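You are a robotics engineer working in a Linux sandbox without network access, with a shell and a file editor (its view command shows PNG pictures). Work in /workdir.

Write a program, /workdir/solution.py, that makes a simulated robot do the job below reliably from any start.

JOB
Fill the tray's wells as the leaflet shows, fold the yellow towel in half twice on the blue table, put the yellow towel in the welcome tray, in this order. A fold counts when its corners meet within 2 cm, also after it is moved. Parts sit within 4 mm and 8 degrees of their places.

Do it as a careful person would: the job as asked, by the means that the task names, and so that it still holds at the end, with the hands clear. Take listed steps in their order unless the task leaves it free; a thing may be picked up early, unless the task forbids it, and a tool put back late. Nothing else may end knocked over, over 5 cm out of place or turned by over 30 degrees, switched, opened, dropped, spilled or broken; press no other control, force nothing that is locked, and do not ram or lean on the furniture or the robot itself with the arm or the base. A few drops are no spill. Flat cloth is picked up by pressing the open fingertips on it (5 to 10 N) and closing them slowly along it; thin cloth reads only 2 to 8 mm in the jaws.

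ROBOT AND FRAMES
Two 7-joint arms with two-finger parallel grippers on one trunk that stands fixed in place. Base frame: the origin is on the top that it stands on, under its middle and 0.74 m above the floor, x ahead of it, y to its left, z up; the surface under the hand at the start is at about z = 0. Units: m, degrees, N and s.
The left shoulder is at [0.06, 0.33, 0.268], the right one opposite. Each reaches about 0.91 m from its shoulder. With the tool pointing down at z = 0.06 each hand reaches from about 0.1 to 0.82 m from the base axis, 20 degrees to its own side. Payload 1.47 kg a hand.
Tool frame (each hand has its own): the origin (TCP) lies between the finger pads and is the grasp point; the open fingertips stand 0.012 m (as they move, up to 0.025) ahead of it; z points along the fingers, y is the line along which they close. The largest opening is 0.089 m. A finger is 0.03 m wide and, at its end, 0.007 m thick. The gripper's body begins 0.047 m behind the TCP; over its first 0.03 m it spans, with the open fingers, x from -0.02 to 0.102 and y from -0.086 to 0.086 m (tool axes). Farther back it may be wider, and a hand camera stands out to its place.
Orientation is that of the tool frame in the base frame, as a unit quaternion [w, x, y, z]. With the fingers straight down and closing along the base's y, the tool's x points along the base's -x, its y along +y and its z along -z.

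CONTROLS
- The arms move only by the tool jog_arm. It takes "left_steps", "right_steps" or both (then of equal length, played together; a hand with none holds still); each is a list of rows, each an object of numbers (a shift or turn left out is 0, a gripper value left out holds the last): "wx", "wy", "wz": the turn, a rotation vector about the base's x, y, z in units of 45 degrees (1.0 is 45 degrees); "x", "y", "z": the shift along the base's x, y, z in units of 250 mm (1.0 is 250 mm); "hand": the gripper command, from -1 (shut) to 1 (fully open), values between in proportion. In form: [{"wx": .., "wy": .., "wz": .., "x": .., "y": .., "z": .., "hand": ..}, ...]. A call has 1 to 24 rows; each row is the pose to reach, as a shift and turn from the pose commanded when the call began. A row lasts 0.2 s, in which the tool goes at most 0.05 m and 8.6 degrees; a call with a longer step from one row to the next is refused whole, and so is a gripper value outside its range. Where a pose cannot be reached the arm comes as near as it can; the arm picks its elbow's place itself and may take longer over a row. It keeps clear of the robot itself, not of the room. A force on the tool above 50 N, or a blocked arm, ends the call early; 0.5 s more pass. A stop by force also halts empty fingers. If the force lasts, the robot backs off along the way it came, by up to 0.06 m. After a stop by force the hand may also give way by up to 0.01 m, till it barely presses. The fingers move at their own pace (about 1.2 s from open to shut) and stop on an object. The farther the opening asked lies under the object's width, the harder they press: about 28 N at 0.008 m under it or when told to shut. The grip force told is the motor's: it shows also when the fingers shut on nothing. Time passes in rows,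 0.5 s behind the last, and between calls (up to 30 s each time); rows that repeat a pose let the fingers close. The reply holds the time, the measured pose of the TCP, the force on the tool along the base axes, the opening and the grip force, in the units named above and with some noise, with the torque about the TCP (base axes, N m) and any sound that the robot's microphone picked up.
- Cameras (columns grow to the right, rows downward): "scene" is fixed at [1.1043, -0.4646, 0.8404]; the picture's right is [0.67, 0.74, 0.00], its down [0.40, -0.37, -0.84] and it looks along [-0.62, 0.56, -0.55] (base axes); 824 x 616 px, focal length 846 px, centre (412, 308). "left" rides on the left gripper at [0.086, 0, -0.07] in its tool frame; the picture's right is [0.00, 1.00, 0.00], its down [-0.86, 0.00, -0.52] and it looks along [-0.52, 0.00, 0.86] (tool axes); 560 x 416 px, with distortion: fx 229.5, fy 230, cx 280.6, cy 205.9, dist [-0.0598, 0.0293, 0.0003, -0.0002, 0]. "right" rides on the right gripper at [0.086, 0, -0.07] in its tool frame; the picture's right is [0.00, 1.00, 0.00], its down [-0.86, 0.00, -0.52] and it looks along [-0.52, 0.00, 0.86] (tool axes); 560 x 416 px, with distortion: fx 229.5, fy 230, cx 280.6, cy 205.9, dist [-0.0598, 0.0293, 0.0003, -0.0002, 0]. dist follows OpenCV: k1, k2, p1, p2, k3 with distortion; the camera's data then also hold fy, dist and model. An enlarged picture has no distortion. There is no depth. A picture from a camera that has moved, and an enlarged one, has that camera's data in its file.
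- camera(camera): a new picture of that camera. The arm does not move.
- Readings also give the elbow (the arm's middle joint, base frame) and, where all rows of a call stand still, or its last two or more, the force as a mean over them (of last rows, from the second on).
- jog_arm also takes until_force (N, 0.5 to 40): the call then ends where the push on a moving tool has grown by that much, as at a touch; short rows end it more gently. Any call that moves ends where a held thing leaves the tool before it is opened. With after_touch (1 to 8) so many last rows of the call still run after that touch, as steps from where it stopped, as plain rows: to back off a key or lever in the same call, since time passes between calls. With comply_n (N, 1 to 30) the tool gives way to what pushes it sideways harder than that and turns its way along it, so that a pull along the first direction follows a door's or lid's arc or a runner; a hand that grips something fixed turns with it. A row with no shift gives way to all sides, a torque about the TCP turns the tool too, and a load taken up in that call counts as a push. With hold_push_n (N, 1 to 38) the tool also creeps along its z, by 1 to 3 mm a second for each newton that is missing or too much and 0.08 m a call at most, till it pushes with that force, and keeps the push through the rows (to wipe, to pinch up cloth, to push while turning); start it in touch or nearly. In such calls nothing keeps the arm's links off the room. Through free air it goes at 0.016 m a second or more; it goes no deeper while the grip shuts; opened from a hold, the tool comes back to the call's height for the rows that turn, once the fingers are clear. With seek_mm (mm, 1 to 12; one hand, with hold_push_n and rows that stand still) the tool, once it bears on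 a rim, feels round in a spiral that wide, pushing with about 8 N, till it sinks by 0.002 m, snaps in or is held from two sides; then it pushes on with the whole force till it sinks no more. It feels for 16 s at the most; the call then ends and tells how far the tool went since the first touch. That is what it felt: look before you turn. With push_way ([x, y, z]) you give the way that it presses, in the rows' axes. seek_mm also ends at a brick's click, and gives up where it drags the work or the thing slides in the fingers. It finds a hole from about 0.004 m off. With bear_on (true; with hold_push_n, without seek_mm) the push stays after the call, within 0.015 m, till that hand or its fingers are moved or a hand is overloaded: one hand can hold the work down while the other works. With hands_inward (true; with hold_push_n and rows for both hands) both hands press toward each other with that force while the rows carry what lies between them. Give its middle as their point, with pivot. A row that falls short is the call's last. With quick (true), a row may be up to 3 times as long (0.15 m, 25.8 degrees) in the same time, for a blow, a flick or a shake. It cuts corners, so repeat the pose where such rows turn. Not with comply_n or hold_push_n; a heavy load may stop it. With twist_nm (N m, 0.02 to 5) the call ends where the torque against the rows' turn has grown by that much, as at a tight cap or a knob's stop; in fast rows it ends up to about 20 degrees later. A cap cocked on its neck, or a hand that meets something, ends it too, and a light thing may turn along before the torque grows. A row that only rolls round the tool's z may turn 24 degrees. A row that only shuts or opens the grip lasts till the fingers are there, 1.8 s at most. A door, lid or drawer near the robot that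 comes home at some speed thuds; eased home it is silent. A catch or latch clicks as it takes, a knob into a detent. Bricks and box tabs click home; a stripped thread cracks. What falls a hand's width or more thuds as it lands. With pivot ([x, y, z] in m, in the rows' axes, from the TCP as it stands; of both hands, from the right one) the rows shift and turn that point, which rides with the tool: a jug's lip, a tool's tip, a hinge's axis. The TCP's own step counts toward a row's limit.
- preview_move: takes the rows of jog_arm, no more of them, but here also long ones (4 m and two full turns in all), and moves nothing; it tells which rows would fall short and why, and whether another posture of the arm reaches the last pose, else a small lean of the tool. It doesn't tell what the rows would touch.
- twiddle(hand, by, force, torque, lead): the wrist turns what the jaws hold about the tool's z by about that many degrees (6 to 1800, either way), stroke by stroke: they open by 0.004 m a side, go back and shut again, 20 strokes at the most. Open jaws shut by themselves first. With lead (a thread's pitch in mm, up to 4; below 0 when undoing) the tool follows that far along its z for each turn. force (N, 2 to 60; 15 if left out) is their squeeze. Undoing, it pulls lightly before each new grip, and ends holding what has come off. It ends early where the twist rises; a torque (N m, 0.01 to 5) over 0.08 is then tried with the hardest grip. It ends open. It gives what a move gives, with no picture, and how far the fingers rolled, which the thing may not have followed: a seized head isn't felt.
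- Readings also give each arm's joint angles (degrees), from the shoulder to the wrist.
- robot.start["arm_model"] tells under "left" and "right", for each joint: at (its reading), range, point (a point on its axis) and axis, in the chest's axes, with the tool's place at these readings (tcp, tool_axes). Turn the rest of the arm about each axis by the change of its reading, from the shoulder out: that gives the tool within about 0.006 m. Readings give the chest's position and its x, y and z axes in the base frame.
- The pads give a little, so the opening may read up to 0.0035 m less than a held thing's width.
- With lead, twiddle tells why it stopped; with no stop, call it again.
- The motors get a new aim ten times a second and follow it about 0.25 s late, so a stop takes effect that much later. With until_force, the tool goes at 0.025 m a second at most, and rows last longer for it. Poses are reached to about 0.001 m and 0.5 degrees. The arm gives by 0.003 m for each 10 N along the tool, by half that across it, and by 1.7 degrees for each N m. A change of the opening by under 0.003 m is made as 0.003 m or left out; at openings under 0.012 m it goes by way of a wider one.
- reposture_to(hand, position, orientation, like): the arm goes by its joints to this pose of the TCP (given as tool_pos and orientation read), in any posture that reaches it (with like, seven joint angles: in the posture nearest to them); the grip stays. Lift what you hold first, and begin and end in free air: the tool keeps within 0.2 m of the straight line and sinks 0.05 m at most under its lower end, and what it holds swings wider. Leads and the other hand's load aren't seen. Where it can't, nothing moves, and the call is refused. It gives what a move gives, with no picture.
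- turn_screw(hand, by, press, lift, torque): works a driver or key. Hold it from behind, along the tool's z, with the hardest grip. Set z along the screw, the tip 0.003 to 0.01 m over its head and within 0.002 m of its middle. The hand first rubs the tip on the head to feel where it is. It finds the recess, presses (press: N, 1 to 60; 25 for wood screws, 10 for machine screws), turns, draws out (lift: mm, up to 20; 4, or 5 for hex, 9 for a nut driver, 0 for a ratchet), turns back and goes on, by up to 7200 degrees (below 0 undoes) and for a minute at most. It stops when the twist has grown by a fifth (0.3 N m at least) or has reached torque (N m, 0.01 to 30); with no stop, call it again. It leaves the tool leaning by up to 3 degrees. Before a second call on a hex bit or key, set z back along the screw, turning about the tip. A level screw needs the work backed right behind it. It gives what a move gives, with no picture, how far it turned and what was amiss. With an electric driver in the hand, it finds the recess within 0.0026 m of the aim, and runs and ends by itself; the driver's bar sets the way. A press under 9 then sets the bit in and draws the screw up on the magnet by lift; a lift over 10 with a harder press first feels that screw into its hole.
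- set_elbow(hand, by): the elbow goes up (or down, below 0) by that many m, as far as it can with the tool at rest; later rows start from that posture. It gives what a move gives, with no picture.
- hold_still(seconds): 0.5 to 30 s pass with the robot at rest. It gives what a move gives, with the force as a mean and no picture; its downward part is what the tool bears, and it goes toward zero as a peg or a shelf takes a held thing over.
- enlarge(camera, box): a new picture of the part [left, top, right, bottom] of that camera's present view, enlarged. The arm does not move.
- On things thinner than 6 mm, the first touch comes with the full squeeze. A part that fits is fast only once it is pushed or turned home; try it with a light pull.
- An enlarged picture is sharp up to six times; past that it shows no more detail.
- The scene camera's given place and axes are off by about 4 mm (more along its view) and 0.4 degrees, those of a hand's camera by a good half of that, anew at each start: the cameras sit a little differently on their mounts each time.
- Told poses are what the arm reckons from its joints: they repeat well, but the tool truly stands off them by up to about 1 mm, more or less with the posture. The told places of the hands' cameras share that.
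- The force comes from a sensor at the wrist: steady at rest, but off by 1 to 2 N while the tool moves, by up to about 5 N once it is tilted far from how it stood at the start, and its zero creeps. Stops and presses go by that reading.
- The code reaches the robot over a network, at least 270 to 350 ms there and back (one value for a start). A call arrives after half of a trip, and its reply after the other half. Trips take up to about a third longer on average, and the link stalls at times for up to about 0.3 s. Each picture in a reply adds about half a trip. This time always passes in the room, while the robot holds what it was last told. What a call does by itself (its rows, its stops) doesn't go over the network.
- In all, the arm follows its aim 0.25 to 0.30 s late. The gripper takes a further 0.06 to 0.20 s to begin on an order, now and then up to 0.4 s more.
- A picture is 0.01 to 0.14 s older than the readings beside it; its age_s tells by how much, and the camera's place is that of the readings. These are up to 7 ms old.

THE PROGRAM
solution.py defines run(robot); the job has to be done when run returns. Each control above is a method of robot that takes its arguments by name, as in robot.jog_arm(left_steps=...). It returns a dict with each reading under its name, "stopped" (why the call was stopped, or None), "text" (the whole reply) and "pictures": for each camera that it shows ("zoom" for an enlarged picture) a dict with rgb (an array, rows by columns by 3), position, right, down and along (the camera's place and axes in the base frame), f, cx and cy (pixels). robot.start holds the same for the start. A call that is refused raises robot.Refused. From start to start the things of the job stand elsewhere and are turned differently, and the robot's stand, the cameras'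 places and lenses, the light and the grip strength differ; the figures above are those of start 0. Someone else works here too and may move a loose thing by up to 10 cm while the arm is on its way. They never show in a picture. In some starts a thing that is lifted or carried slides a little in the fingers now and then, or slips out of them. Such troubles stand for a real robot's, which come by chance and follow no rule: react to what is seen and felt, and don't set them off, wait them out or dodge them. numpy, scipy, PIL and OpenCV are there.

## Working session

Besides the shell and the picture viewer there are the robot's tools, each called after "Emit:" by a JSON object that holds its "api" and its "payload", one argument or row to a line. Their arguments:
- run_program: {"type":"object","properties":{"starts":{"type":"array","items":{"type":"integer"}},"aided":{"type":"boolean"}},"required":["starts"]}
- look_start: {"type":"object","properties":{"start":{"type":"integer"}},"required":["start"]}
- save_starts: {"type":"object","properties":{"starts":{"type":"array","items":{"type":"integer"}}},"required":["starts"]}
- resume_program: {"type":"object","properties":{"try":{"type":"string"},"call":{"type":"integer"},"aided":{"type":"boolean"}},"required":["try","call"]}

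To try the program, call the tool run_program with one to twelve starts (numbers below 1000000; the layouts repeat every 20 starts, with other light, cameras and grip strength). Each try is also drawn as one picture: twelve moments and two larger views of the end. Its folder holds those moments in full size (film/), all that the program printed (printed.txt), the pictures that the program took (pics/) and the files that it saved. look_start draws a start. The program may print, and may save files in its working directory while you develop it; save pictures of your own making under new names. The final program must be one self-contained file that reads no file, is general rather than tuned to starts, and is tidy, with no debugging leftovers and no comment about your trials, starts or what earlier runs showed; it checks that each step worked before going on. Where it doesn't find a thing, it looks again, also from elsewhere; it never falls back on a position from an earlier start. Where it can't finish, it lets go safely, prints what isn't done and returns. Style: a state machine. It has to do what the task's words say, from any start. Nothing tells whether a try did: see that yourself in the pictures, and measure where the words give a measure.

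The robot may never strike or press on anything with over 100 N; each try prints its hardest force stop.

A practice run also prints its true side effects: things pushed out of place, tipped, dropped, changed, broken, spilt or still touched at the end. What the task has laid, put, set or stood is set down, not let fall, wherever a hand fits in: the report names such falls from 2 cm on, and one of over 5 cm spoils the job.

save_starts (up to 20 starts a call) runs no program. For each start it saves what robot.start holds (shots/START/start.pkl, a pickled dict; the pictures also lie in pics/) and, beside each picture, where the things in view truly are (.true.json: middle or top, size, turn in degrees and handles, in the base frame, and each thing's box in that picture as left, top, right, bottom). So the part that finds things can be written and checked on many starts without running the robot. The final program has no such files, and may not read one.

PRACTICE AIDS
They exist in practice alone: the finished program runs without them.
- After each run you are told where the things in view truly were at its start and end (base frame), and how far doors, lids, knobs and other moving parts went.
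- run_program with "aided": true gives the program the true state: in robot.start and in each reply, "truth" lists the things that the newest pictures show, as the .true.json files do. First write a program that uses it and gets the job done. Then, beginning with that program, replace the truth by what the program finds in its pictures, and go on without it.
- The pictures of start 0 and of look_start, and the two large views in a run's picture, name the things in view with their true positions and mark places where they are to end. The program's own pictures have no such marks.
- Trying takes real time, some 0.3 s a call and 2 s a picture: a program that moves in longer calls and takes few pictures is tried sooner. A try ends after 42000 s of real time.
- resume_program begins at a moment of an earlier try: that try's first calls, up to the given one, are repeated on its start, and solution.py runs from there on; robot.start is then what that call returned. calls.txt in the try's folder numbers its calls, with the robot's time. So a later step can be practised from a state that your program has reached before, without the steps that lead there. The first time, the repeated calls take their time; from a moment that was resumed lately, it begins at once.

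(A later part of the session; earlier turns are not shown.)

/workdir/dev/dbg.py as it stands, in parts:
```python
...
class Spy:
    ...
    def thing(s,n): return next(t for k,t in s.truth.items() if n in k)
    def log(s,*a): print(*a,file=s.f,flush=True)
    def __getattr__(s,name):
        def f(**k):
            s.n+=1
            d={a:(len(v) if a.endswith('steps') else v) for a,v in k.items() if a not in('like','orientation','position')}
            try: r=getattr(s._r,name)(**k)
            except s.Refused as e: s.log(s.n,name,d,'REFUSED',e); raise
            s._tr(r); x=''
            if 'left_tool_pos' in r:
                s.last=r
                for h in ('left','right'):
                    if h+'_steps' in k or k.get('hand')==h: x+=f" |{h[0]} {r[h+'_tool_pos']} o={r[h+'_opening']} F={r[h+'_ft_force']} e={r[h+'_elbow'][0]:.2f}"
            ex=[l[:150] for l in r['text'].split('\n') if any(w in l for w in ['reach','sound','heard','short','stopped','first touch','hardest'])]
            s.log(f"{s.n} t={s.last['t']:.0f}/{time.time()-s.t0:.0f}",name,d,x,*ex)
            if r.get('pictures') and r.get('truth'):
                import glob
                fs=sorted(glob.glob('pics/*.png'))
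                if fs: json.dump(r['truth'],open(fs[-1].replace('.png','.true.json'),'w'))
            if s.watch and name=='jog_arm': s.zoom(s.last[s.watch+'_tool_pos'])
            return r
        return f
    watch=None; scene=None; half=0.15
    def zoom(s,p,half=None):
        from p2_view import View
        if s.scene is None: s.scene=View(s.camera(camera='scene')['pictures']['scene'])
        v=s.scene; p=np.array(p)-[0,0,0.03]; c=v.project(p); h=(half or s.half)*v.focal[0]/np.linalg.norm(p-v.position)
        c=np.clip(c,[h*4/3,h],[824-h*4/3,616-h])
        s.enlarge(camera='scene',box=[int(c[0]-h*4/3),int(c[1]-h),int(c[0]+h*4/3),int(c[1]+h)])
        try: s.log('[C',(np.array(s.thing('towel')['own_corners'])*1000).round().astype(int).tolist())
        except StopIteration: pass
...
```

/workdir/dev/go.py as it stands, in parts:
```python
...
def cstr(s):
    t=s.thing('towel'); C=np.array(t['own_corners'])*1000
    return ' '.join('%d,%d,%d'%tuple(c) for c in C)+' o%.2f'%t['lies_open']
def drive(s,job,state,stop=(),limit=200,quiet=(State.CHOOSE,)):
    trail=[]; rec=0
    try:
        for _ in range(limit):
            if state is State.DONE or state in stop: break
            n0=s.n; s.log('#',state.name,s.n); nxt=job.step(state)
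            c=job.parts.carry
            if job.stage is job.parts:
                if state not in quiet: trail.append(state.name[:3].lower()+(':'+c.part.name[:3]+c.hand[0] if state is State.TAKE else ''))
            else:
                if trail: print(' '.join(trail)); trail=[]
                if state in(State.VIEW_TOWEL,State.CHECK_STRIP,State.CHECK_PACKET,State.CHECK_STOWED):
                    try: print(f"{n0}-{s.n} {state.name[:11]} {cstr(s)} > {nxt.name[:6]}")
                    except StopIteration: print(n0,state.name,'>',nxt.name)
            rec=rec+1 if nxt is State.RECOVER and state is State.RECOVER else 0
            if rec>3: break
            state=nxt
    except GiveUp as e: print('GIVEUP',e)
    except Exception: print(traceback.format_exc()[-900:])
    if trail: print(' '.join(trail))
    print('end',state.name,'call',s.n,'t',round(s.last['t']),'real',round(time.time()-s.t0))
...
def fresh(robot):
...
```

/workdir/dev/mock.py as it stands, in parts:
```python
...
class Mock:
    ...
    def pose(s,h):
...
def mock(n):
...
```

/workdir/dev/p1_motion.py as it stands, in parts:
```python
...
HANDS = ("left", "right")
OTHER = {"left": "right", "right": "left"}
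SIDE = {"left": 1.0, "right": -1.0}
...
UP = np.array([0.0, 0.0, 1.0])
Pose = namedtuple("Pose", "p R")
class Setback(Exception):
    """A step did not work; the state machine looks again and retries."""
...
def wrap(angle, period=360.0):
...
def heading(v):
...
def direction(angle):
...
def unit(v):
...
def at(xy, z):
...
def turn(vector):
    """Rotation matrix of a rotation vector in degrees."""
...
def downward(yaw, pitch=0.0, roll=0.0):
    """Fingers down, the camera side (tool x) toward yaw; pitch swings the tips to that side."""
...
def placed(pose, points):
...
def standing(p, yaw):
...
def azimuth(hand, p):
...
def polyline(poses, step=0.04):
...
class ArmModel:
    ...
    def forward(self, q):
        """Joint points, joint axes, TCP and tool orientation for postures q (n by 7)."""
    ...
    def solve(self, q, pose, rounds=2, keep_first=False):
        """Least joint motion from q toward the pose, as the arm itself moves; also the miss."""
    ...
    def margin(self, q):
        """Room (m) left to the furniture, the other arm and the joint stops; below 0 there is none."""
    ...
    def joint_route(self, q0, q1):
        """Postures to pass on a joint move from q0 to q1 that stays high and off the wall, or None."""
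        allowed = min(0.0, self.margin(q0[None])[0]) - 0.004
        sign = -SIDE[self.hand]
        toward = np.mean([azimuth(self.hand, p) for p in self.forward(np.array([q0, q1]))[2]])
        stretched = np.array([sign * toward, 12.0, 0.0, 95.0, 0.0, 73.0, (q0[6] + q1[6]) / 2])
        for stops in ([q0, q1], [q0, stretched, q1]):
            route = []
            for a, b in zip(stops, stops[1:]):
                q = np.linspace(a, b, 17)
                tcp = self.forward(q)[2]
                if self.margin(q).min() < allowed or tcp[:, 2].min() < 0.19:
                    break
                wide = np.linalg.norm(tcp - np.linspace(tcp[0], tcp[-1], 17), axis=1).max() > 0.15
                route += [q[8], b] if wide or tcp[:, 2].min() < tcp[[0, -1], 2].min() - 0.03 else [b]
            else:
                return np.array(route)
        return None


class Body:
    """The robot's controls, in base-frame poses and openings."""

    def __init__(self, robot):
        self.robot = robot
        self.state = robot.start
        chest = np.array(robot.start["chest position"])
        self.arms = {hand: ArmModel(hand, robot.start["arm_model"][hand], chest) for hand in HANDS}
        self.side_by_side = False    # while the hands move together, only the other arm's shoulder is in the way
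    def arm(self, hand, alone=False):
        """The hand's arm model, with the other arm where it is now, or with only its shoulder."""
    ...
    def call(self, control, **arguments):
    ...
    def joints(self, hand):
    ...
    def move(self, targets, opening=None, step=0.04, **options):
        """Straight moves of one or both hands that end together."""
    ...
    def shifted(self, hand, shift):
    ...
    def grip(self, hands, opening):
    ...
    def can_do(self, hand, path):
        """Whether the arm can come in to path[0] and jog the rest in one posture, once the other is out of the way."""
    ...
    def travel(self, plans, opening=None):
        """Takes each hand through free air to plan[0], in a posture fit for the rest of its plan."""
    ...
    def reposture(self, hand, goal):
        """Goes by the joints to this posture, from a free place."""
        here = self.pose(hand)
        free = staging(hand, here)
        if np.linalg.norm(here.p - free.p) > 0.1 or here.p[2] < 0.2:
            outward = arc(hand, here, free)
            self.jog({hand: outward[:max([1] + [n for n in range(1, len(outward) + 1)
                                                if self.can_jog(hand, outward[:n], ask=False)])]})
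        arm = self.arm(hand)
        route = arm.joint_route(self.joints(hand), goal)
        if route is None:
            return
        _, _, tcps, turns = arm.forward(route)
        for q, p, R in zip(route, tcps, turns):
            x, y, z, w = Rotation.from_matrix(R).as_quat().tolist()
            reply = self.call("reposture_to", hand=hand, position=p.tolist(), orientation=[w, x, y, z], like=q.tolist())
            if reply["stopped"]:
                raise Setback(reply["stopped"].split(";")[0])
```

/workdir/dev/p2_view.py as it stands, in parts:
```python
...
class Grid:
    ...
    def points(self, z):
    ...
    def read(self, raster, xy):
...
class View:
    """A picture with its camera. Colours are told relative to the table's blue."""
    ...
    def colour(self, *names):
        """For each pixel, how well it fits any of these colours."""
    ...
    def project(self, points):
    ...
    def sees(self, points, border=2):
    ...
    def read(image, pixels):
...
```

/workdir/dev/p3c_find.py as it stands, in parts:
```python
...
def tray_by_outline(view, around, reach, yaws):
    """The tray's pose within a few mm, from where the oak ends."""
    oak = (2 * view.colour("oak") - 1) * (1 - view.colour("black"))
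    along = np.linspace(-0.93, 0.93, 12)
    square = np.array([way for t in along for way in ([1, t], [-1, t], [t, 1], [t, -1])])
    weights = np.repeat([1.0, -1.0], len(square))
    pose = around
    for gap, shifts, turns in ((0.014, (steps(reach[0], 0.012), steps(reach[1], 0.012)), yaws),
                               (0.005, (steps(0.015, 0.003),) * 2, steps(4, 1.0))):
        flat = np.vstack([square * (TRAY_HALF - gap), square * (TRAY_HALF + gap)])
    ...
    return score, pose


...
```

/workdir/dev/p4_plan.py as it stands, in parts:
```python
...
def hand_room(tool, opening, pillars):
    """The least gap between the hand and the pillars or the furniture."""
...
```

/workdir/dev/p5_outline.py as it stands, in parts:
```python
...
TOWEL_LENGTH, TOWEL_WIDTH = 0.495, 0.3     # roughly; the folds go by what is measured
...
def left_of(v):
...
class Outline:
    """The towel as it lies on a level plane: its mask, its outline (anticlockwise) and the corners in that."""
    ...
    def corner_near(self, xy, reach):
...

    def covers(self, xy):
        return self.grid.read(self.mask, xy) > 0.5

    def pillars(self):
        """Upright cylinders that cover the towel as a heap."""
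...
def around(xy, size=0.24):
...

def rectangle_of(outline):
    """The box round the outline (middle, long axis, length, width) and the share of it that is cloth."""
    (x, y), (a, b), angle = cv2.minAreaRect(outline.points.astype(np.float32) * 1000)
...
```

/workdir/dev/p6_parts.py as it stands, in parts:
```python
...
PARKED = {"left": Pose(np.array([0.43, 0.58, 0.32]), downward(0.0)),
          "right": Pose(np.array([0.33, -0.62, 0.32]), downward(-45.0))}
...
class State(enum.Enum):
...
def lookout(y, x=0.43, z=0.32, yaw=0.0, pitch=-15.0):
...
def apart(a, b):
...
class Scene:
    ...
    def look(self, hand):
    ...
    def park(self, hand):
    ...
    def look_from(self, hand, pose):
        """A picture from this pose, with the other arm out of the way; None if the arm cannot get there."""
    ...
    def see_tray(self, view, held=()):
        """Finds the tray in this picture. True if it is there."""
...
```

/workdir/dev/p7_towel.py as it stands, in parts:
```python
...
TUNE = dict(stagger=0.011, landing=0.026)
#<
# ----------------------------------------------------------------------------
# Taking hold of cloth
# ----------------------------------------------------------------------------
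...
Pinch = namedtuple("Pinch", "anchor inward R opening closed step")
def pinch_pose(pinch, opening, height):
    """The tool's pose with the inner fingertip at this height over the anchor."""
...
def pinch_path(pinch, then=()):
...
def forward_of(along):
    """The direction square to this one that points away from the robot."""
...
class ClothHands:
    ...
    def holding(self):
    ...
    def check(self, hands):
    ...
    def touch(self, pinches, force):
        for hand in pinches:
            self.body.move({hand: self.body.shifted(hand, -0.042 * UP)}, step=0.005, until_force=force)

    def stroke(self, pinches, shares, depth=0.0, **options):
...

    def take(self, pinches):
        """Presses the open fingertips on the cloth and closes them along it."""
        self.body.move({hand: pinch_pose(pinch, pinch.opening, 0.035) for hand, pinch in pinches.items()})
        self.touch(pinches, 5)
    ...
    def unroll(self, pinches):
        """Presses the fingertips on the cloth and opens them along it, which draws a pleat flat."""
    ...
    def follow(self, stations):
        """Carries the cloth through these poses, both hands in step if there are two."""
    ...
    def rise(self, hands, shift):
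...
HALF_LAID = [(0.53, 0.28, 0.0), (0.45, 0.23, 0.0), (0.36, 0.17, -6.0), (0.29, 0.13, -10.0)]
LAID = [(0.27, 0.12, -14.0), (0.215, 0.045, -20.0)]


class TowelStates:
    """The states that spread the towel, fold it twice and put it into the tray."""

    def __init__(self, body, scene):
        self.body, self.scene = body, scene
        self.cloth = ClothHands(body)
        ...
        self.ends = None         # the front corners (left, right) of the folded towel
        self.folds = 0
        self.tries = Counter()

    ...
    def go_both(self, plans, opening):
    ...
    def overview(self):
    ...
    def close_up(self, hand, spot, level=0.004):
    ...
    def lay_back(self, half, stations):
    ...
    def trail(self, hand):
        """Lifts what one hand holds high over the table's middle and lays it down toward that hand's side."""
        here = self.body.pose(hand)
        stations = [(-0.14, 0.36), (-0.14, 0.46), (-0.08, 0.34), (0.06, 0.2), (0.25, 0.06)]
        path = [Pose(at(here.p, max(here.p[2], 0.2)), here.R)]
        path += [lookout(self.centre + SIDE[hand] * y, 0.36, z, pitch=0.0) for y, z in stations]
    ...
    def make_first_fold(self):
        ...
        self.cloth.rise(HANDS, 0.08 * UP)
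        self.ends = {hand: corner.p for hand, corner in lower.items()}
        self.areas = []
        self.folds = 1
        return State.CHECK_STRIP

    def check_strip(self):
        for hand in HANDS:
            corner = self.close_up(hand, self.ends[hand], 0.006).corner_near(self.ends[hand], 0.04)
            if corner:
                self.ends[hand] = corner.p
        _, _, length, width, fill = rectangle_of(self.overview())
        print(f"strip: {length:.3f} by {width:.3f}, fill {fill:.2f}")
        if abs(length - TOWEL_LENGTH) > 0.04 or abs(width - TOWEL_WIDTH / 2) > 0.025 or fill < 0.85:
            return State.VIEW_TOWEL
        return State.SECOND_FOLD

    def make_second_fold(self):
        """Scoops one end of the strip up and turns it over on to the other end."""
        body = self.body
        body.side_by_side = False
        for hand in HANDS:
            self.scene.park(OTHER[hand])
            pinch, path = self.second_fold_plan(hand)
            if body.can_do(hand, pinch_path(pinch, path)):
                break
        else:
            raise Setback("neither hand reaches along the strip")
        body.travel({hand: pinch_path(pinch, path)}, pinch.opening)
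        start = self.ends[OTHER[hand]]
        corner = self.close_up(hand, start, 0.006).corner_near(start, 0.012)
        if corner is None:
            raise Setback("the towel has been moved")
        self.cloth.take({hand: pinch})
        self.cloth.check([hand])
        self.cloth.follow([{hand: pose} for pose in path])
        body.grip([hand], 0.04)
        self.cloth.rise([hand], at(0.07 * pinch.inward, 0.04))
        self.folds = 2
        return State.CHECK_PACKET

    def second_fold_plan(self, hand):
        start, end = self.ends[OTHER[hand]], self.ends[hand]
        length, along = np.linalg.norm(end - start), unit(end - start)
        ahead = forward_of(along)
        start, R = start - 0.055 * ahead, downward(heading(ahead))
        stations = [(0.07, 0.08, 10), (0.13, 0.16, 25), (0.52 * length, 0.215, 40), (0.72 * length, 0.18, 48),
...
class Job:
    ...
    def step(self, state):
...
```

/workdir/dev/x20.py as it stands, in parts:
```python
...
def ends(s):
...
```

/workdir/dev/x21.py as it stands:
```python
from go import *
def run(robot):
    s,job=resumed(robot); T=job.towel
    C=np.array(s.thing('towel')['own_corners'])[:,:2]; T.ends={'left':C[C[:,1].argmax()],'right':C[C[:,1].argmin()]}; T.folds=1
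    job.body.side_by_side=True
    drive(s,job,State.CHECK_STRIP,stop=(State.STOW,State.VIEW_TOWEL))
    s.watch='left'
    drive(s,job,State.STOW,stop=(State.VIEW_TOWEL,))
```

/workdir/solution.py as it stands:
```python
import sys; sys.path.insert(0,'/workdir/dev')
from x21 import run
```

```bash
cd /workdir/dev; python3 - <<'E'
s=open('p1_motion.py').read()
s=s.replace("stretched = np.array([sign * toward, 12.0, 0.0, 95.0, 0.0, 73.0, (q0[6] + q1[6]) / 2])","""stretched = np.array([sign * toward, 5.0, 0.0, 85.0, 0.0, 90.0, (q0[6] + q1[6]) / 2])
        floor = max(0.19, ends[:, 2].min() - 0.07)""")
s=s.replace("""        toward = np.mean([azimuth(self.hand, p) for p in self.forward(np.array([q0, q1]))[2]])
""","""        ends = self.forward(np.array([q0, q1]))[2]
        toward = np.mean([azimuth(self.hand, p) for p in ends])
""")
s=s.replace("tcp[:, 2].min() < 0.19:","tcp[:, 2].min() < floor:")
open('p1_motion.py','w').write(s)

s=open('p3c_find.py').read()
s=s.replace("""    oak = (2 * view.colour("oak") - 1) * (1 - view.colour("black"))
""","""    oak = (2 * view.colour("oak") - 1) * (1 - view.colour("black", "yellow"))
""")
open('p3c_find.py','w').write(s)

s=open('p7_towel.py').read()
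s=s.replace("""            self.body.move({hand: self.body.shifted(hand, -0.042 * UP)}, step=0.005, until_force=force)
""","""            here = self.body.pose(hand)
            self.body.move({hand: Pose(at(here.p, 0.008), here.R)}, step=0.005, until_force=force)
""")
s=s.replace('''    def take(self, pinches):
        """Presses the open fingertips on the cloth and closes them along it."""
        self.body.move({hand: pinch_pose(pinch, pinch.opening, 0.035) for''','''    def take(self, pinches, free_down_to=0.035):
        """Presses the open fingertips on the cloth and closes them along it."""
        self.body.move({hand: pinch_pose(pinch, pinch.opening, free_down_to) for''')
a=s.index("    def check_strip("); b=s.index("# ----------------------------------------------------------------------------\n# The state machine")
s=s[:a]+'''    def check_strip(self):
        """Measures the once folded towel and finds the front corners of its ends."""
        strip = rectangle_of(self.overview())
        print(f"strip: {strip.length:.3f} by {strip.width:.3f}, fill {strip.fill:.2f}")
        if not strip.measures(TOWEL_LENGTH, TOWEL_WIDTH / 2):
            return State.VIEW_TOWEL
        ahead = forward_of(strip.along)
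        self.ends = {hand: strip.corner(SIDE[hand] * strip.along, ahead) for hand in HANDS}
        self.go_both({hand: [over_corner(end, ahead)] for hand, end in self.ends.items()}, 0.06)
        for hand in HANDS:
            corner = self.close_up(hand, self.ends[hand], 0.006).corner_near(self.ends[hand], 0.03)
            if corner is None:
                return State.CHECK_STRIP
            self.ends[hand] = corner.p
        return State.SECOND_FOLD

    def make_second_fold(self):
        """Scoops one end of the strip up and turns it over on to the other end."""
        body = self.body
        body.side_by_side = False
        for hand in HANDS:
            pinch, path = self.second_fold_plan(hand)
            if body.can_do(hand, pinch_path(pinch, path)):
                break
        else:
            return State.VIEW_TOWEL
        self.scene.park(OTHER[hand])
        body.travel({hand: pinch_path(pinch, path)}, pinch.opening)
        start = self.ends[OTHER[hand]]
        if self.close_up(hand, start, 0.006).corner_near(start, 0.012) is None:
            return State.CHECK_STRIP
        self.cloth.take({hand: pinch})
        self.cloth.check([hand])
        self.cloth.follow([{hand: pose} for pose in path])
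        body.grip([hand], 0.04)
        self.cloth.rise([hand], at(0.07 * pinch.inward, 0.04))
        self.packet = Rectangle(self.ends[hand] - TOWEL_LENGTH / 4 * pinch.inward - TOWEL_WIDTH / 4 * forward_of(pinch.inward),
                                pinch.inward, TOWEL_LENGTH / 2, TOWEL_WIDTH / 2, 1.0)
        return State.CHECK_PACKET

    def second_fold_plan(self, hand):
        start, end = self.ends[OTHER[hand]], self.ends[hand]
        length, along = np.linalg.norm(end - start), unit(end - start)
        ahead = forward_of(along)
        start, R = start - 0.055 * ahead, downward(heading(ahead))
        stations = [(0.07, 0.08, 10), (0.13, 0.16, 25), (0.52 * length, 0.215, 40), (0.72 * length, 0.18, 48),
                    (length - TUNE["landing"] - 0.035, 0.11, 48), (length - TUNE["landing"], 0.045, 48)]
        path = [Pose(at(start + way * along, z), turn(lean * np.cross(UP, at(along, 0.0))) @ R) for way, z, lean in stations]
        return Pinch(start + 0.056 * along, along, R, 0.06, 0.011, 0.004), path

    def measure_packet(self, view, level):
        """Finds the twice folded towel near where it was, its axis toward the open end. True if it has its size."""
        found = rectangle_of(Outline([view], around(self.packet.middle, 0.5), level))
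        print(f"packet: {found.length:.3f} by {found.width:.3f}, fill {found.fill:.2f}")
        self.packet = found._replace(along=found.along * np.sign(found.along @ self.packet.along))
        return found.measures(TOWEL_LENGTH / 2, TOWEL_WIDTH / 2)

    def check_packet(self):
        middle = self.packet.middle
        view = self.scene.look_from("left", lookout(middle[1] + 0.03, middle[0] + 0.02, 0.22))
        if view is None or not self.measure_packet(view, 0.012):
            return State.VIEW_TOWEL
        ahead = forward_of(self.packet.along)
        self.scene.look_from("left", over_corner(self.packet.corner(self.packet.along, ahead), ahead))
        return State.STOW

    def laying(self, pinch):
        """How the held packet is laid into the tray: the pinch once it lies, and the way from over the tray; or None."""
        tray, length = self.scene.tray, self.packet.length
        bed, hang = placed(tray, [BED_MIDDLE, 0.0, 0.0])[:2], length - SCOOP
        options = []
        for way in (tray.R[:2, 1], -tray.R[:2, 1]):
            R = turn([0.0, 0.0, heading(way) - heading(-pinch.inward)]) @ pinch.R
            laid = pinch._replace(anchor=bed + (hang - length / 2) * way, inward=-way, R=R, opening=SCOOP)
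            path = [pinch_pose(laid._replace(anchor=bed + along * way), laid.closed, height) for along, height in (
                (-0.115, CARRY_HEIGHT), (-0.115, hang + 0.02), (-0.075, hang - 0.02), (0.0, 0.6 * hang), (hang - length / 2, 0.035))]
            if self.body.can_do("left", [path[0]] + polyline(path)):
                room = min(hand_room(tool, 0.03, self.scene.pillars(None, False)) for tool in path)
                options.append((room, laid, path))
        return max(options, key=lambda option: option[0])[1:] if options else None

    def scoop_plan(self):
        """How the left hand takes the packet's open end and lifts it, or None."""
        along = self.packet.along
        anchor = self.packet.middle + (self.packet.length / 2 - SCOOP) * along
        for facing in (forward_of(along), -forward_of(along)):
            pinch = Pinch(anchor, -along, downward(heading(facing)), SCOOP + 0.006, 0.02, 0.011)
            lift = [pinch_pose(pinch._replace(anchor=anchor - back * along), pinch.closed, z)
                    for back, z in ((0.03, 0.09), (0.12, 0.19), (0.17, 0.26), (0.17, CARRY_HEIGHT))]
            if self.body.can_do("left", pinch_path(pinch, lift)) and self.laying(pinch):
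                return pinch, lift
        return None

    def stow_packet(self):
        """Scoops the packet's open end up, carries it hanging and lays it into the tray."""
        body, scene = self.body, self.scene
        plan = self.scoop_plan()
        if plan is None:
            return State.VIEW_TOWEL
        pinch, lift = plan
        body.travel({"left": pinch_path(pinch, lift)}, pinch.opening)
        end = pinch.anchor - SCOOP * pinch.inward
        near = self.close_up("left", end, 0.012)
        corner = self.packet.corner(self.packet.along, pinch.R[:2, 0])
        if near.corner_near(corner, 0.022) is None:
            return State.CHECK_PACKET
        self.cloth.take({"left": pinch._replace(anchor=near.edge_toward(end, self.packet.along) + SCOOP * pinch.inward)})
        self.cloth.check(["left"])
        self.cloth.follow([{"left": pose} for pose in lift])
        for _ in range(4):
            planned_for, laying = scene.tray, self.laying(pinch)
            if laying is None:
                raise Setback("the left hand cannot lay the towel into the tray")
            laid, path = laying
            body.travel({"left": [path[0]] + polyline(path)})
            self.cloth.check(["left"])
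            if scene.see_tray(scene.look("left")) and apart(scene.tray, planned_for) < 0.015:
                break
        else:
            raise Setback("the tray was not seen under the towel")
        laid, path = self.laying(pinch) or laying
        self.cloth.follow([{"left": pose} for pose in path])
        self.cloth.unroll({"left": laid})
        self.cloth.rise(["left"], 0.11 * UP)
        scene.look("left")
        self.packet = self.packet._replace(middle=placed(scene.tray, [BED_MIDDLE, 0.0, 0.0])[:2], along=-laid.inward)
        return State.CHECK_STOWED

    def check_stowed(self):
        view = self.scene.look_from("left", PARKED["left"])
        self.measure_packet(view, 0.02)
        return State.DONE

    def recover(self):
        """After a setback: what is still held of the towel is laid on the table, and the hands rise."""
        body = self.body
        body.call("hold_still", seconds=0.5)
        high = [hand for hand in self.cloth.holding() if body.pose(hand).p[2] > 0.08]
        if len(high) == 2:
            return self.lay_back(apart(body.pose("left"), body.pose("right")) / 2 - 0.005, HALF_LAID[2:-1] + LAID)
        free = [hand for hand in HANDS if hand not in high]
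        body.grip(free, 0.05)
        low = [hand for hand in free if body.pose(hand).p[2] < 0.12]
        if low:
            self.cloth.rise(low, 0.09 * UP)
        for hand in high:
            body.side_by_side = False
            self.scene.park(OTHER[hand])
            self.trail(hand)
        return State.VIEW_TOWEL


'''+s[b:]
s=s.replace("""LAID = [(0.27, 0.12, -14.0), (0.215, 0.045, -20.0)]
""","""LAID = [(0.27, 0.12, -14.0), (0.215, 0.045, -20.0)]
SCOOP = 0.069                # how far from the packet's open end the inner fingertip stands
CARRY_HEIGHT = 0.37          # the packet hangs clear of the parts from here


def over_corner(corner, ahead):
    return Pose(at(corner - 0.015 * ahead, 0.11), downward(heading(ahead)))
""")
s=s.replace("        self.folds = 0\n        self.tries = Counter()","        self.packet = None       # the twice folded towel\n        self.tries = Counter()").replace("        self.folds = 0\n","").replace("        self.folds = 1\n","")
s=s.replace("        self.ends = {hand: corner.p for hand, corner in lower.items()}\n","")
open('p7_towel.py','w').write(s)

s=open('p5_outline.py').read()
a=s.index("def rectangle_of(")
s=s[:a]+'''class Rectangle(namedtuple("Rectangle", "middle along length width fill")):
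    """The box round an outline, and the share of it that is cloth."""

    def corner(self, lengthwise, sideways):
        return self.middle + self.length / 2 * lengthwise + self.width / 2 * sideways

    def measures(self, length, width):
        return -0.02 < self.length - length < 0.035 and -0.015 < self.width - width < 0.032 and self.fill > 0.85


def rectangle_of(outline):
    if not len(outline.points):
        return Rectangle(np.zeros(2), direction(90.0), 0.0, 0.0, 0.0)
    (x, y), (a, b), angle = cv2.minAreaRect(outline.points.astype(np.float32) * 1000)
    along = direction(wrap(angle + 90.0 * (b > a) - 90.0, 180.0) + 90.0)
    return Rectangle(np.array([x, y]) / 1000, along, max(a, b) / 1000, min(a, b) / 1000, outline.area * 1e6 / (a * b))
'''
s=s.replace('''    def covers(self, xy):''','''    def edge_toward(self, xy, way):
        """Where a fingertip that comes in against this direction toward the place first meets the outline."""
        offsets = self.points[self.real] - xy
        offsets = offsets[(np.abs(offsets @ left_of(way)) < 0.016) & (np.abs(offsets @ way) < 0.03)]
        return xy + (offsets @ way).max() * way if len(offsets) else xy

    def covers(self, xy):''')
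open('p5_outline.py','w').write(s)

s=open('dbg.py').read()
s=s.replace("            if s.watch and","""            if s.corner_zoom and name=='camera' and k['camera']!='scene': s.zoom_corner(k['camera'],r)
            if s.watch and""")
s=s.replace("    watch=None;","""    corner_zoom=False
    def zoom_corner(s,cam,r):
        from p2_view import View
        try: C=np.array(s.thing('towel')['own_corners'])
        except StopIteration: return
        v=View(r['pictures'][cam]); d=np.linalg.norm(C-v.position,axis=1); p=C[d<d.min()+0.05].mean(0)
        if d.min()<0.26 and v.sees(p,30):
            c=np.clip(v.project(p),[72,54],[488,362]); s.enlarge(camera=cam,box=[int(c[0]-72),int(c[1]-54),int(c[0]+72),int(c[1]+54)])
    watch=None;""")
open('dbg.py','w').write(s)
s=open('go.py').read()
s=s.replace("n0=s.n; s.log('#',state.name,s.n);","n0=s.n; s.log('#',state.name,s.n); s.corner_zoom=state in(State.CHECK_STRIP,State.CHECK_PACKET,State.STOW);")
s=s.replace("print(f\"{n0}-{s.n} {state.name[:11]} {cstr(s)} > {nxt.name[:6]}\")","print(f\"{s.n} {state.name[:1]+state.name[6:9]} {cstr(s)} >{nxt.name[:4]}\")")
s=s.replace("    return ' '.join('%d,%d,%d'%tuple(c) for c in C)+' o%.2f'%t['lies_open']","""    D=np.linalg.norm(C[:,None,:2]-C[:,:2],axis=2)
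    if D.max()<60: return 'SPREAD %.0f '%D.max()+' '.join('%d,%d,%d'%tuple(c) for c in (C-[*C[C[:,2].argmin(),:2],0])[np.argsort(C[:,2])])
    if max(D[0,3],D[1,2])<60: return 'strip '+' '.join('%d,%d,%d'%tuple(c) for c in C)
    return 'o%.2f'%t['lies_open']""")
open('go.py','w').write(s)
E
cat > t32.py <<'E'
from mock import *
import sys,traceback
rng=np.random.default_rng(0)
for n in range(20):
    m,job=mock(n); T=job.towel; c=T.centre; out=[]
    m.rect=(standing([0.375,c,0],90),np.array([0.25,0.078]),0.006); st=State.CHECK_STRIP
    import io,contextlib; buf=io.StringIO()
    with contextlib.redirect_stdout(buf):
      for k in range(8):
        m.log=[]; nxt=job.step(st); out.append(st.name[:9]+':'+''.join(m.log).replace('j',''))
        if st is State.SECOND_FOLD and nxt is State.CHECK_PACKET: m.rect=(standing([0.375,c+0.125,0],90),np.array([0.129,0.082]),0.012)
        if st is State.CHECK_PACKET and len(sys.argv)>1: m.tray=standing(m.tray.p+at(0.08*direction(rng.uniform(0,360)),0),heading(m.tray.R[:,0]))
        st=nxt
        if st in(State.DONE,State.VIEW_TOWEL): break
    print(n,' '.join(out),st.name,m.minz,round(apart(m.tray,job.scene.tray),3),[l for l in buf.getvalue().split('\n') if l[:4].isupper()])
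E
python3 t32.py; python3 t32.py m
```

```text
0 CHECK_STR: SECOND_FO: CHECK_PAC: STOW:RRRR CHECK_STO: DONE [0.2, 0.2, 0.39, 0.39] 0.003 []
1 CHECK_STR: SECOND_FO: CHECK_PAC: STOW: RECOVER: VIEW_TOWEL [] 0.0 ['STOW: the left arm has no safe way there']
2 CHECK_STR: SECOND_FO: CHECK_PAC: STOW:RR CHECK_STO: DONE [0.26, 0.39] 0.003 []
3 CHECK_STR: SECOND_FO: CHECK_PAC: STOW:RR CHECK_STO:R DONE [0.19, 0.2, 0.26] 0.003 []
4 CHECK_STR: SECOND_FO: CHECK_PAC: STOW:RRR CHECK_STO: DONE [0.19, 0.2, 0.39] 0.003 []
5 CHECK_STR: SECOND_FO: CHECK_PAC: STOW: RECOVER: VIEW_TOWEL [] 0.0 ['STOW: the left arm has no safe way there']
6 CHECK_STR: SECOND_FO: CHECK_PAC: STOW: RECOVER: VIEW_TOWEL [] 0.0 ['STOW: the left arm has no safe way there']
7 CHECK_STR: SECOND_FO: CHECK_PAC: STOW:RR CHECK_STO:R DONE [0.19, 0.19, 0.26] 0.003 []
8 CHECK_STR: SECOND_FO: CHECK_PAC: STOW:RR CHECK_STO: DONE [0.33, 0.33] 0.003 []
9 CHECK_STR: SECOND_FO: CHECK_PAC: STOW: RECOVER: VIEW_TOWEL [] 0.0 ['STOW: the left arm has no safe way there']
10 CHECK_STR: SECOND_FO: CHECK_PAC: STOW: RECOVER: VIEW_TOWEL [] 0.0 ['STOW: the left arm has no safe way there']
11 CHECK_STR: SECOND_FO: CHECK_PAC: STOW: RECOVER: VIEW_TOWEL [] 0.0 ['STOW: the left arm has no safe way there']
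12 CHECK_STR: SECOND_FO: CHECK_PAC: STOW: RECOVER: VIEW_TOWEL [] 0.0 ['STOW: the left arm has no safe way there']
13 CHECK_STR: SECOND_FO: CHECK_PAC: STOW:RR CHECK_STO: DONE [0.34, 0.34] 0.003 []
14 CHECK_STR: SECOND_FO: CHECK_PAC: STOW: RECOVER: VIEW_TOWEL [] 0.0 ['STOW: the left arm has no safe way there']
15 CHECK_STR: SECOND_FO: CHECK_PAC: STOW: RECOVER: VIEW_TOWEL [] 0.0 ['STOW: the left arm has no safe way there']
16 CHECK_STR: SECOND_FO: CHECK_PAC: STOW:RRR CHECK_STO: DONE [0.2, 0.2, 0.39] 0.003 []
17 CHECK_STR: SECOND_FO: CHECK_PAC: STOW: RECOVER: VIEW_TOWEL [] 0.0 ['STOW: the left arm has no safe way there']
18 CHECK_STR: SECOND_FO: CHECK_PAC: STOW:RR CHECK_STO: DONE [0.34, 0.34] 0.003 []
19 CHECK_STR:R SECOND_FO:R CHECK_PAC: STOW: RECOVER: VIEW_TOWEL [0.26, 0.26] 0.0 ['STOW: the left arm has no safe way there']
0 CHECK_STR: SECOND_FO: CHECK_PAC: STOW:RRRR CHECK_STO: DONE [0.2, 0.2, 0.39, 0.39] 0.003 []
1 CHECK_STR: SECOND_FO: CHECK_PAC: STOW: RECOVER: VIEW_TOWEL [] 0.08 ['STOW: the left arm has no safe way there']
2 CHECK_STR: SECOND_FO: CHECK_PAC: STOW:RR CHECK_STO: DONE [0.26, 0.39] 0.001 []
3 CHECK_STR: SECOND_FO: CHECK_PAC: STOW:RRR CHECK_STO: DONE [0.19, 0.2, 0.39] 0.002 []
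4 CHECK_STR: SECOND_FO: CHECK_PAC: STOW:RRR CHECK_STO: DONE [0.19, 0.2, 0.39] 0.002 []
5 CHECK_STR: SECOND_FO: CHECK_PAC: STOW: RECOVER: VIEW_TOWEL [] 0.08 ['STOW: the left arm has no safe way there']
6 CHECK_STR: SECOND_FO: CHECK_PAC: STOW: RECOVER: VIEW_TOWEL [] 0.08 ['STOW: the left arm has no safe way there']
7 CHECK_STR: SECOND_FO: CHECK_PAC: STOW:RRR CHECK_STO: DONE [0.19, 0.19, 0.37] 0.002 []
8 CHECK_STR: SECOND_FO: CHECK_PAC: STOW:RR CHECK_STO: DONE [0.33, 0.33] 0.003 []
9 CHECK_STR: SECOND_FO: CHECK_PAC: STOW: RECOVER: VIEW_TOWEL [] 0.08 ['STOW: the left arm has no safe way there']
10 CHECK_STR: SECOND_FO: CHECK_PAC: STOW: RECOVER: VIEW_TOWEL [] 0.08 ['STOW: the left arm has no safe way there']
11 CHECK_STR: SECOND_FO: CHECK_PAC: STOW: RECOVER: VIEW_TOWEL [] 0.08 ['STOW: the left arm has no safe way there']
12 CHECK_STR: SECOND_FO: CHECK_PAC: STOW: RECOVER: VIEW_TOWEL [] 0.08 ['STOW: the left arm has no safe way there']
13 CHECK_STR: SECOND_FO: CHECK_PAC: STOW:RR CHECK_STO: DONE [0.34, 0.34] 0.002 []
14 CHECK_STR: SECOND_FO: CHECK_PAC: STOW: RECOVER: VIEW_TOWEL [] 0.08 ['STOW: the left arm has no safe way there']
15 CHECK_STR: SECOND_FO: CHECK_PAC: STOW: RECOVER: VIEW_TOWEL [] 0.08 ['STOW: the left arm has no safe way there']
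16 CHECK_STR: SECOND_FO: CHECK_PAC: STOW:RRR CHECK_STO: DONE [0.2, 0.2, 0.39] 0.003 []
17 CHECK_STR: SECOND_FO: CHECK_PAC: STOW: RECOVER: VIEW_TOWEL [] 0.08 ['STOW: the left arm has no safe way there']
18 CHECK_STR: SECOND_FO: CHECK_PAC: STOW:RR CHECK_STO: DONE [0.34, 0.34] 0.003 []
19 CHECK_STR:R SECOND_FO:R CHECK_PAC: STOW: RECOVER: VIEW_TOWEL [0.26, 0.26] 0.08 ['STOW: the left arm has no safe way there']
```

```bash
cd /workdir/dev; cat > t33.py <<'E'
from mock import *
import sys,io,contextlib
np.set_printoptions(precision=2,suppress=True,linewidth=200)
for n in map(int,sys.argv[1:]):
    m,job=mock(n); T=job.towel; c=T.centre; b=job.body
    m.rect=(standing([0.375,c,0],90),np.array([0.25,0.078]),0.006); st=State.CHECK_STRIP
    for k in range(3):
        nxt=job.step(st)
        if st is State.SECOND_FOLD: m.rect=(standing([0.375,c+0.125,0],90),np.array([0.129,0.082]),0.012)
        st=nxt
    r0=b.route; rp=b.reposture; jr=b.arms['left'].joint_route
    def route(h,plan): print(' route from',b.pose(h).p,b.joints(h).round(),'to',plan[0].p,round(heading(plan[0].R[:,0]))); return r0(h,plan)
    def joint_route(q0,q1):
        r=jr(q0,q1); print('   jr',q0.round(),q1.round(),None if r is None else len(r),b.arms['left'].margin(np.linspace(q0,q1,9))*1000,b.arms['left'].forward(np.linspace(q0,q1,5))[2][:,2]); return r
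    b.route=route; b.arms['left'].joint_route=joint_route
    print(n,job.step(st))
E
python3 t33.py 0 1 5 2
```

```text
strip: 0.504 by 0.161, fill 0.99
packet: 0.260 by 0.167, fill 1.00
 route from [0.44 0.25 0.11] [-122.    6.  133.  143.   -7.   41.   16.] to [0.37 0.23 0.09] 0
   jr [-121.   10.  135.  119.   -7.   68.   17.] [ 29.  -9. -13. 122.   7.  65.  13.] 2 [104.56 121.98 132.94 136.11 131.79 121.83 109.28  97.83  91.15] [0.26 0.21 0.2  0.23 0.26]
 route from [0.37 0.03 0.39] [ 37. -19.  -1. 114.  17.  74.  32.] to [0.17 0.72 0.39] -168
   jr [ 29. -17. -10. 113.  14.  73.  35.] [-129.  -55.   52.  114.   44.   83.   83.] 2 [ 52.87  20.81  -0.17  -2.47  18.48  59.15 119.35 163.19 163.45] [0.39 0.45 0.48 0.46 0.39]
0 State.CHECK_STOWED
strip: 0.504 by 0.161, fill 0.99
packet: 0.260 by 0.167, fill 1.00
 route from [0.44 0.25 0.11] [-90.  20. 101. 142. -29.  46.  33.] to [0.37 0.23 0.09] 0
 route from [0.37 0.03 0.39] [-85.  30. 135. 114.  -9.  72.  53.] to [0.35 0.7  0.39] 78
   jr [-95.  33. 129. 113. -14.  73.  56.] [-86. -14.  26. 107.  26.  83.   8.] None [116.91 121.6  125.35 128.07 129.69 130.17 129.49 122.71 110.94] [0.39 0.29 0.25 0.29 0.39]
   jr [-95.  33. 129. 113. -14.  73.  56.] [-71. -13.  13. 107.  23.  82.  11.] None [116.91 125.9  132.24 135.71 136.19 133.62 128.01 115.88  95.98] [0.39 0.28 0.24 0.29 0.39]
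   jr [-95.  33. 129. 113. -14.  73.  56.] [-101.  -17.   38.  106.   30.   85.    5.] None [116.91 117.42 118.82 121.15 124.4  128.55 133.55 132.61 129.99] [0.39 0.3  0.26 0.3  0.39]
STOW: the left arm has no safe way there
1 State.RECOVER
strip: 0.504 by 0.161, fill 0.99
packet: 0.260 by 0.167, fill 1.00
 route from [0.44 0.25 0.11] [-92.  18. 103. 142. -25.  45.  30.] to [0.37 0.23 0.09] 0
 route from [0.37 0.03 0.39] [-87.  29. 136. 114.  -7.  72.  51.] to [0.14 0.58 0.39] -104
   jr [-97.  31. 131. 113. -12.  72.  55.] [ -64.   -4.   29.   96.  -18.   93. -166.] None [111.84 123.67 132.69 138.7  141.54 140.19 135.92 130.78  29.62] [0.39 0.3  0.27 0.31 0.39]
   jr [-97.  31. 131. 113. -12.  72.  55.] [ -49.   -4.   14.   96.  -19.   93. -165.] None [111.84 128.01 140.07 147.67 144.39 140.1  135.82 131.53  32.9 ] [0.39 0.29 0.26 0.3  0.39]
STOW: the left arm has no safe way there
5 State.RECOVER
strip: 0.504 by 0.161, fill 0.99
packet: 0.260 by 0.167, fill 1.00
 route from [0.44 0.25 0.11] [-53. -10.  64. 143.  13.  42.   1.] to [0.37 0.23 0.09] 0
   jr [-53. -14.  59. 119.  13.  69.   1.] [ 29.  -9. -13. 122.   7.  65.  13.] 1 [87.41 80.49 75.92 73.69 73.69 75.73 79.52 84.76 91.06] [0.26 0.28 0.28 0.27 0.26]
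 route from [0.37 0.03 0.39] [ 37. -19.  -2. 114.  17.  74.  32.] to [0.38 0.62 0.39] 89
   jr [ 29. -17. -10. 113.  14.  73.  35.] [-52. -18.   1. 113.  17.  73.  35.] 1 [52.78 46.48 42.72 41.65 43.29 47.6  54.48 60.71 66.51] [0.39 0.39 0.39 0.39 0.39]
2 State.CHECK_STOWED
```

```bash
cd /workdir/dev; python3 - <<'E'
s=open('p1_motion.py').read()
a=s.index("    def joint_route("); b=s.index("class Body:")
s=s[:a]+'''    def halfway(self, q0, q1):
        """The posture half way between two, with the tool brought up to their height."""
        _, _, (a, middle, b), turns = self.forward(np.linspace(q0, q1, 3))
        return self.solve((q0 + q1)[None] / 2, Pose(at(middle, max(middle[2], (a[2] + b[2]) / 2)), turns[1]), rounds=6)[0][0]

    def joint_route(self, q0, q1):
        """Postures to pass on a joint move from q0 to q1 that stays high and off the wall, or None."""
        allowed = min(0.0, self.margin(q0[None])[0]) - 0.004
        ends = self.forward(np.array([q0, q1]))[2]
        floor = max(0.19, ends[:, 2].min() - 0.06)
        toward = np.mean([azimuth(self.hand, p) for p in ends])
        stretched = np.array([-SIDE[self.hand] * toward, 5.0, 0.0, 85.0, 0.0, 90.0, (q0[6] + q1[6]) / 2])

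        def leg(a, b, splits):
            q = np.linspace(a, b, 17)
            tcp = self.forward(q)[2]
            if (self.margin(q).min() >= allowed and tcp[:, 2].min() >= max(floor, tcp[[0, -1], 2].min() - 0.035)
                    and np.linalg.norm(tcp - np.linspace(tcp[0], tcp[-1], 17), axis=1).max() <= 0.15):
                return [b]
            return via(a, self.halfway(a, b), b, splits - 1) if splits else None

        def via(a, middle, b, splits):
            first = leg(a, middle, splits)
            second = first and leg(middle, b, splits)
            return second and first + second

        return leg(q0, q1, 1) or via(q0, stretched, q1, 1) or via(q0, stretched, q1, 2)


'''+s[b:]
s=s.replace("_, _, tcps, turns = arm.forward(route)","_, _, tcps, turns = arm.forward(np.array(route))")
open('p1_motion.py','w').write(s)
E
python3 t32.py m
```

```text
0 CHECK_STR: SECOND_FO: CHECK_PAC: STOW:RRRR CHECK_STO: DONE [0.23, 0.26, 0.39, 0.39] 0.003 []
1 CHECK_STR: SECOND_FO: CHECK_PAC: STOW:RRR CHECK_STO: DONE [0.37, 0.36, 0.39] 0.002 []
2 CHECK_STR: SECOND_FO: CHECK_PAC: STOW:RR CHECK_STO: DONE [0.26, 0.39] 0.001 []
3 CHECK_STR: SECOND_FO: CHECK_PAC: STOW:RRR CHECK_STO: DONE [0.23, 0.26, 0.39] 0.002 []
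4 CHECK_STR: SECOND_FO: CHECK_PAC: STOW:RRR CHECK_STO: DONE [0.23, 0.26, 0.39] 0.002 []
5 CHECK_STR: SECOND_FO: CHECK_PAC: STOW:RR CHECK_STO: DONE [0.36, 0.37] 0.002 []
6 CHECK_STR: SECOND_FO: CHECK_PAC: STOW:RRR CHECK_STO: DONE [0.36, 0.36, 0.39] 0.004 []
7 CHECK_STR: SECOND_FO: CHECK_PAC: STOW:RRR CHECK_STO: DONE [0.23, 0.26, 0.37] 0.002 []
8 CHECK_STR: SECOND_FO: CHECK_PAC: STOW:RR CHECK_STO: DONE [0.37, 0.38] 0.003 []
9 CHECK_STR: SECOND_FO: CHECK_PAC: STOW:RRR CHECK_STO: DONE [0.37, 0.36, 0.39] 0.002 []
10 CHECK_STR: SECOND_FO: CHECK_PAC: STOW:RR CHECK_STO: DONE [0.36, 0.37] 0.003 []
11 CHECK_STR: SECOND_FO: CHECK_PAC: STOW:RR CHECK_STO: DONE [0.37, 0.37] 0.002 []
12 CHECK_STR: SECOND_FO: CHECK_PAC: STOW:RRRR CHECK_STO: DONE [0.37, 0.36, 0.39, 0.39] 0.003 []
13 CHECK_STR: SECOND_FO: CHECK_PAC: STOW:RR CHECK_STO: DONE [0.38, 0.38] 0.002 []
14 CHECK_STR: SECOND_FO: CHECK_PAC: STOW:RRR CHECK_STO: DONE [0.36, 0.36, 0.39] 0.002 []
15 CHECK_STR: SECOND_FO: CHECK_PAC: STOW:RRR CHECK_STO:R DONE [0.38, 0.36, 0.39, 0.26] 0.004 []
16 CHECK_STR: SECOND_FO: CHECK_PAC: STOW:RRR CHECK_STO: DONE [0.23, 0.26, 0.39] 0.003 []
17 CHECK_STR: SECOND_FO: CHECK_PAC: STOW:RR CHECK_STO: DONE [0.36, 0.36] 0.003 []
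18 CHECK_STR: SECOND_FO: CHECK_PAC: STOW:RR CHECK_STO: DONE [0.38, 0.38] 0.003 []
19 CHECK_STR:R SECOND_FO:R CHECK_PAC: STOW:RRR CHECK_STO:R DONE [0.26, 0.26, 0.37, 0.36, 0.39, 0.26] 0.002 []
```

```bash
cd /workdir/dev; python3 - <<'E'
s=open('go.py').read()
s=s.replace("quiet=(State.CHOOSE,)):","quiet=(State.CHOOSE,),seconds=5400):")
s=s.replace("if state is State.DONE or state in stop: break","if state is State.DONE or state in stop or time.time()-s.t0>seconds: break")
open('go.py','w').write(s)
E
cat > x22.py <<'E'
from go import *
def run(robot):
    s,job=fresh(robot); drive(s,job,State.SURVEY)
E
echo "import sys; sys.path.insert(0,'/workdir/dev')
from x22 import run" > ../solution.py; python3 -c "import x22"
```

```text
(no output)
```

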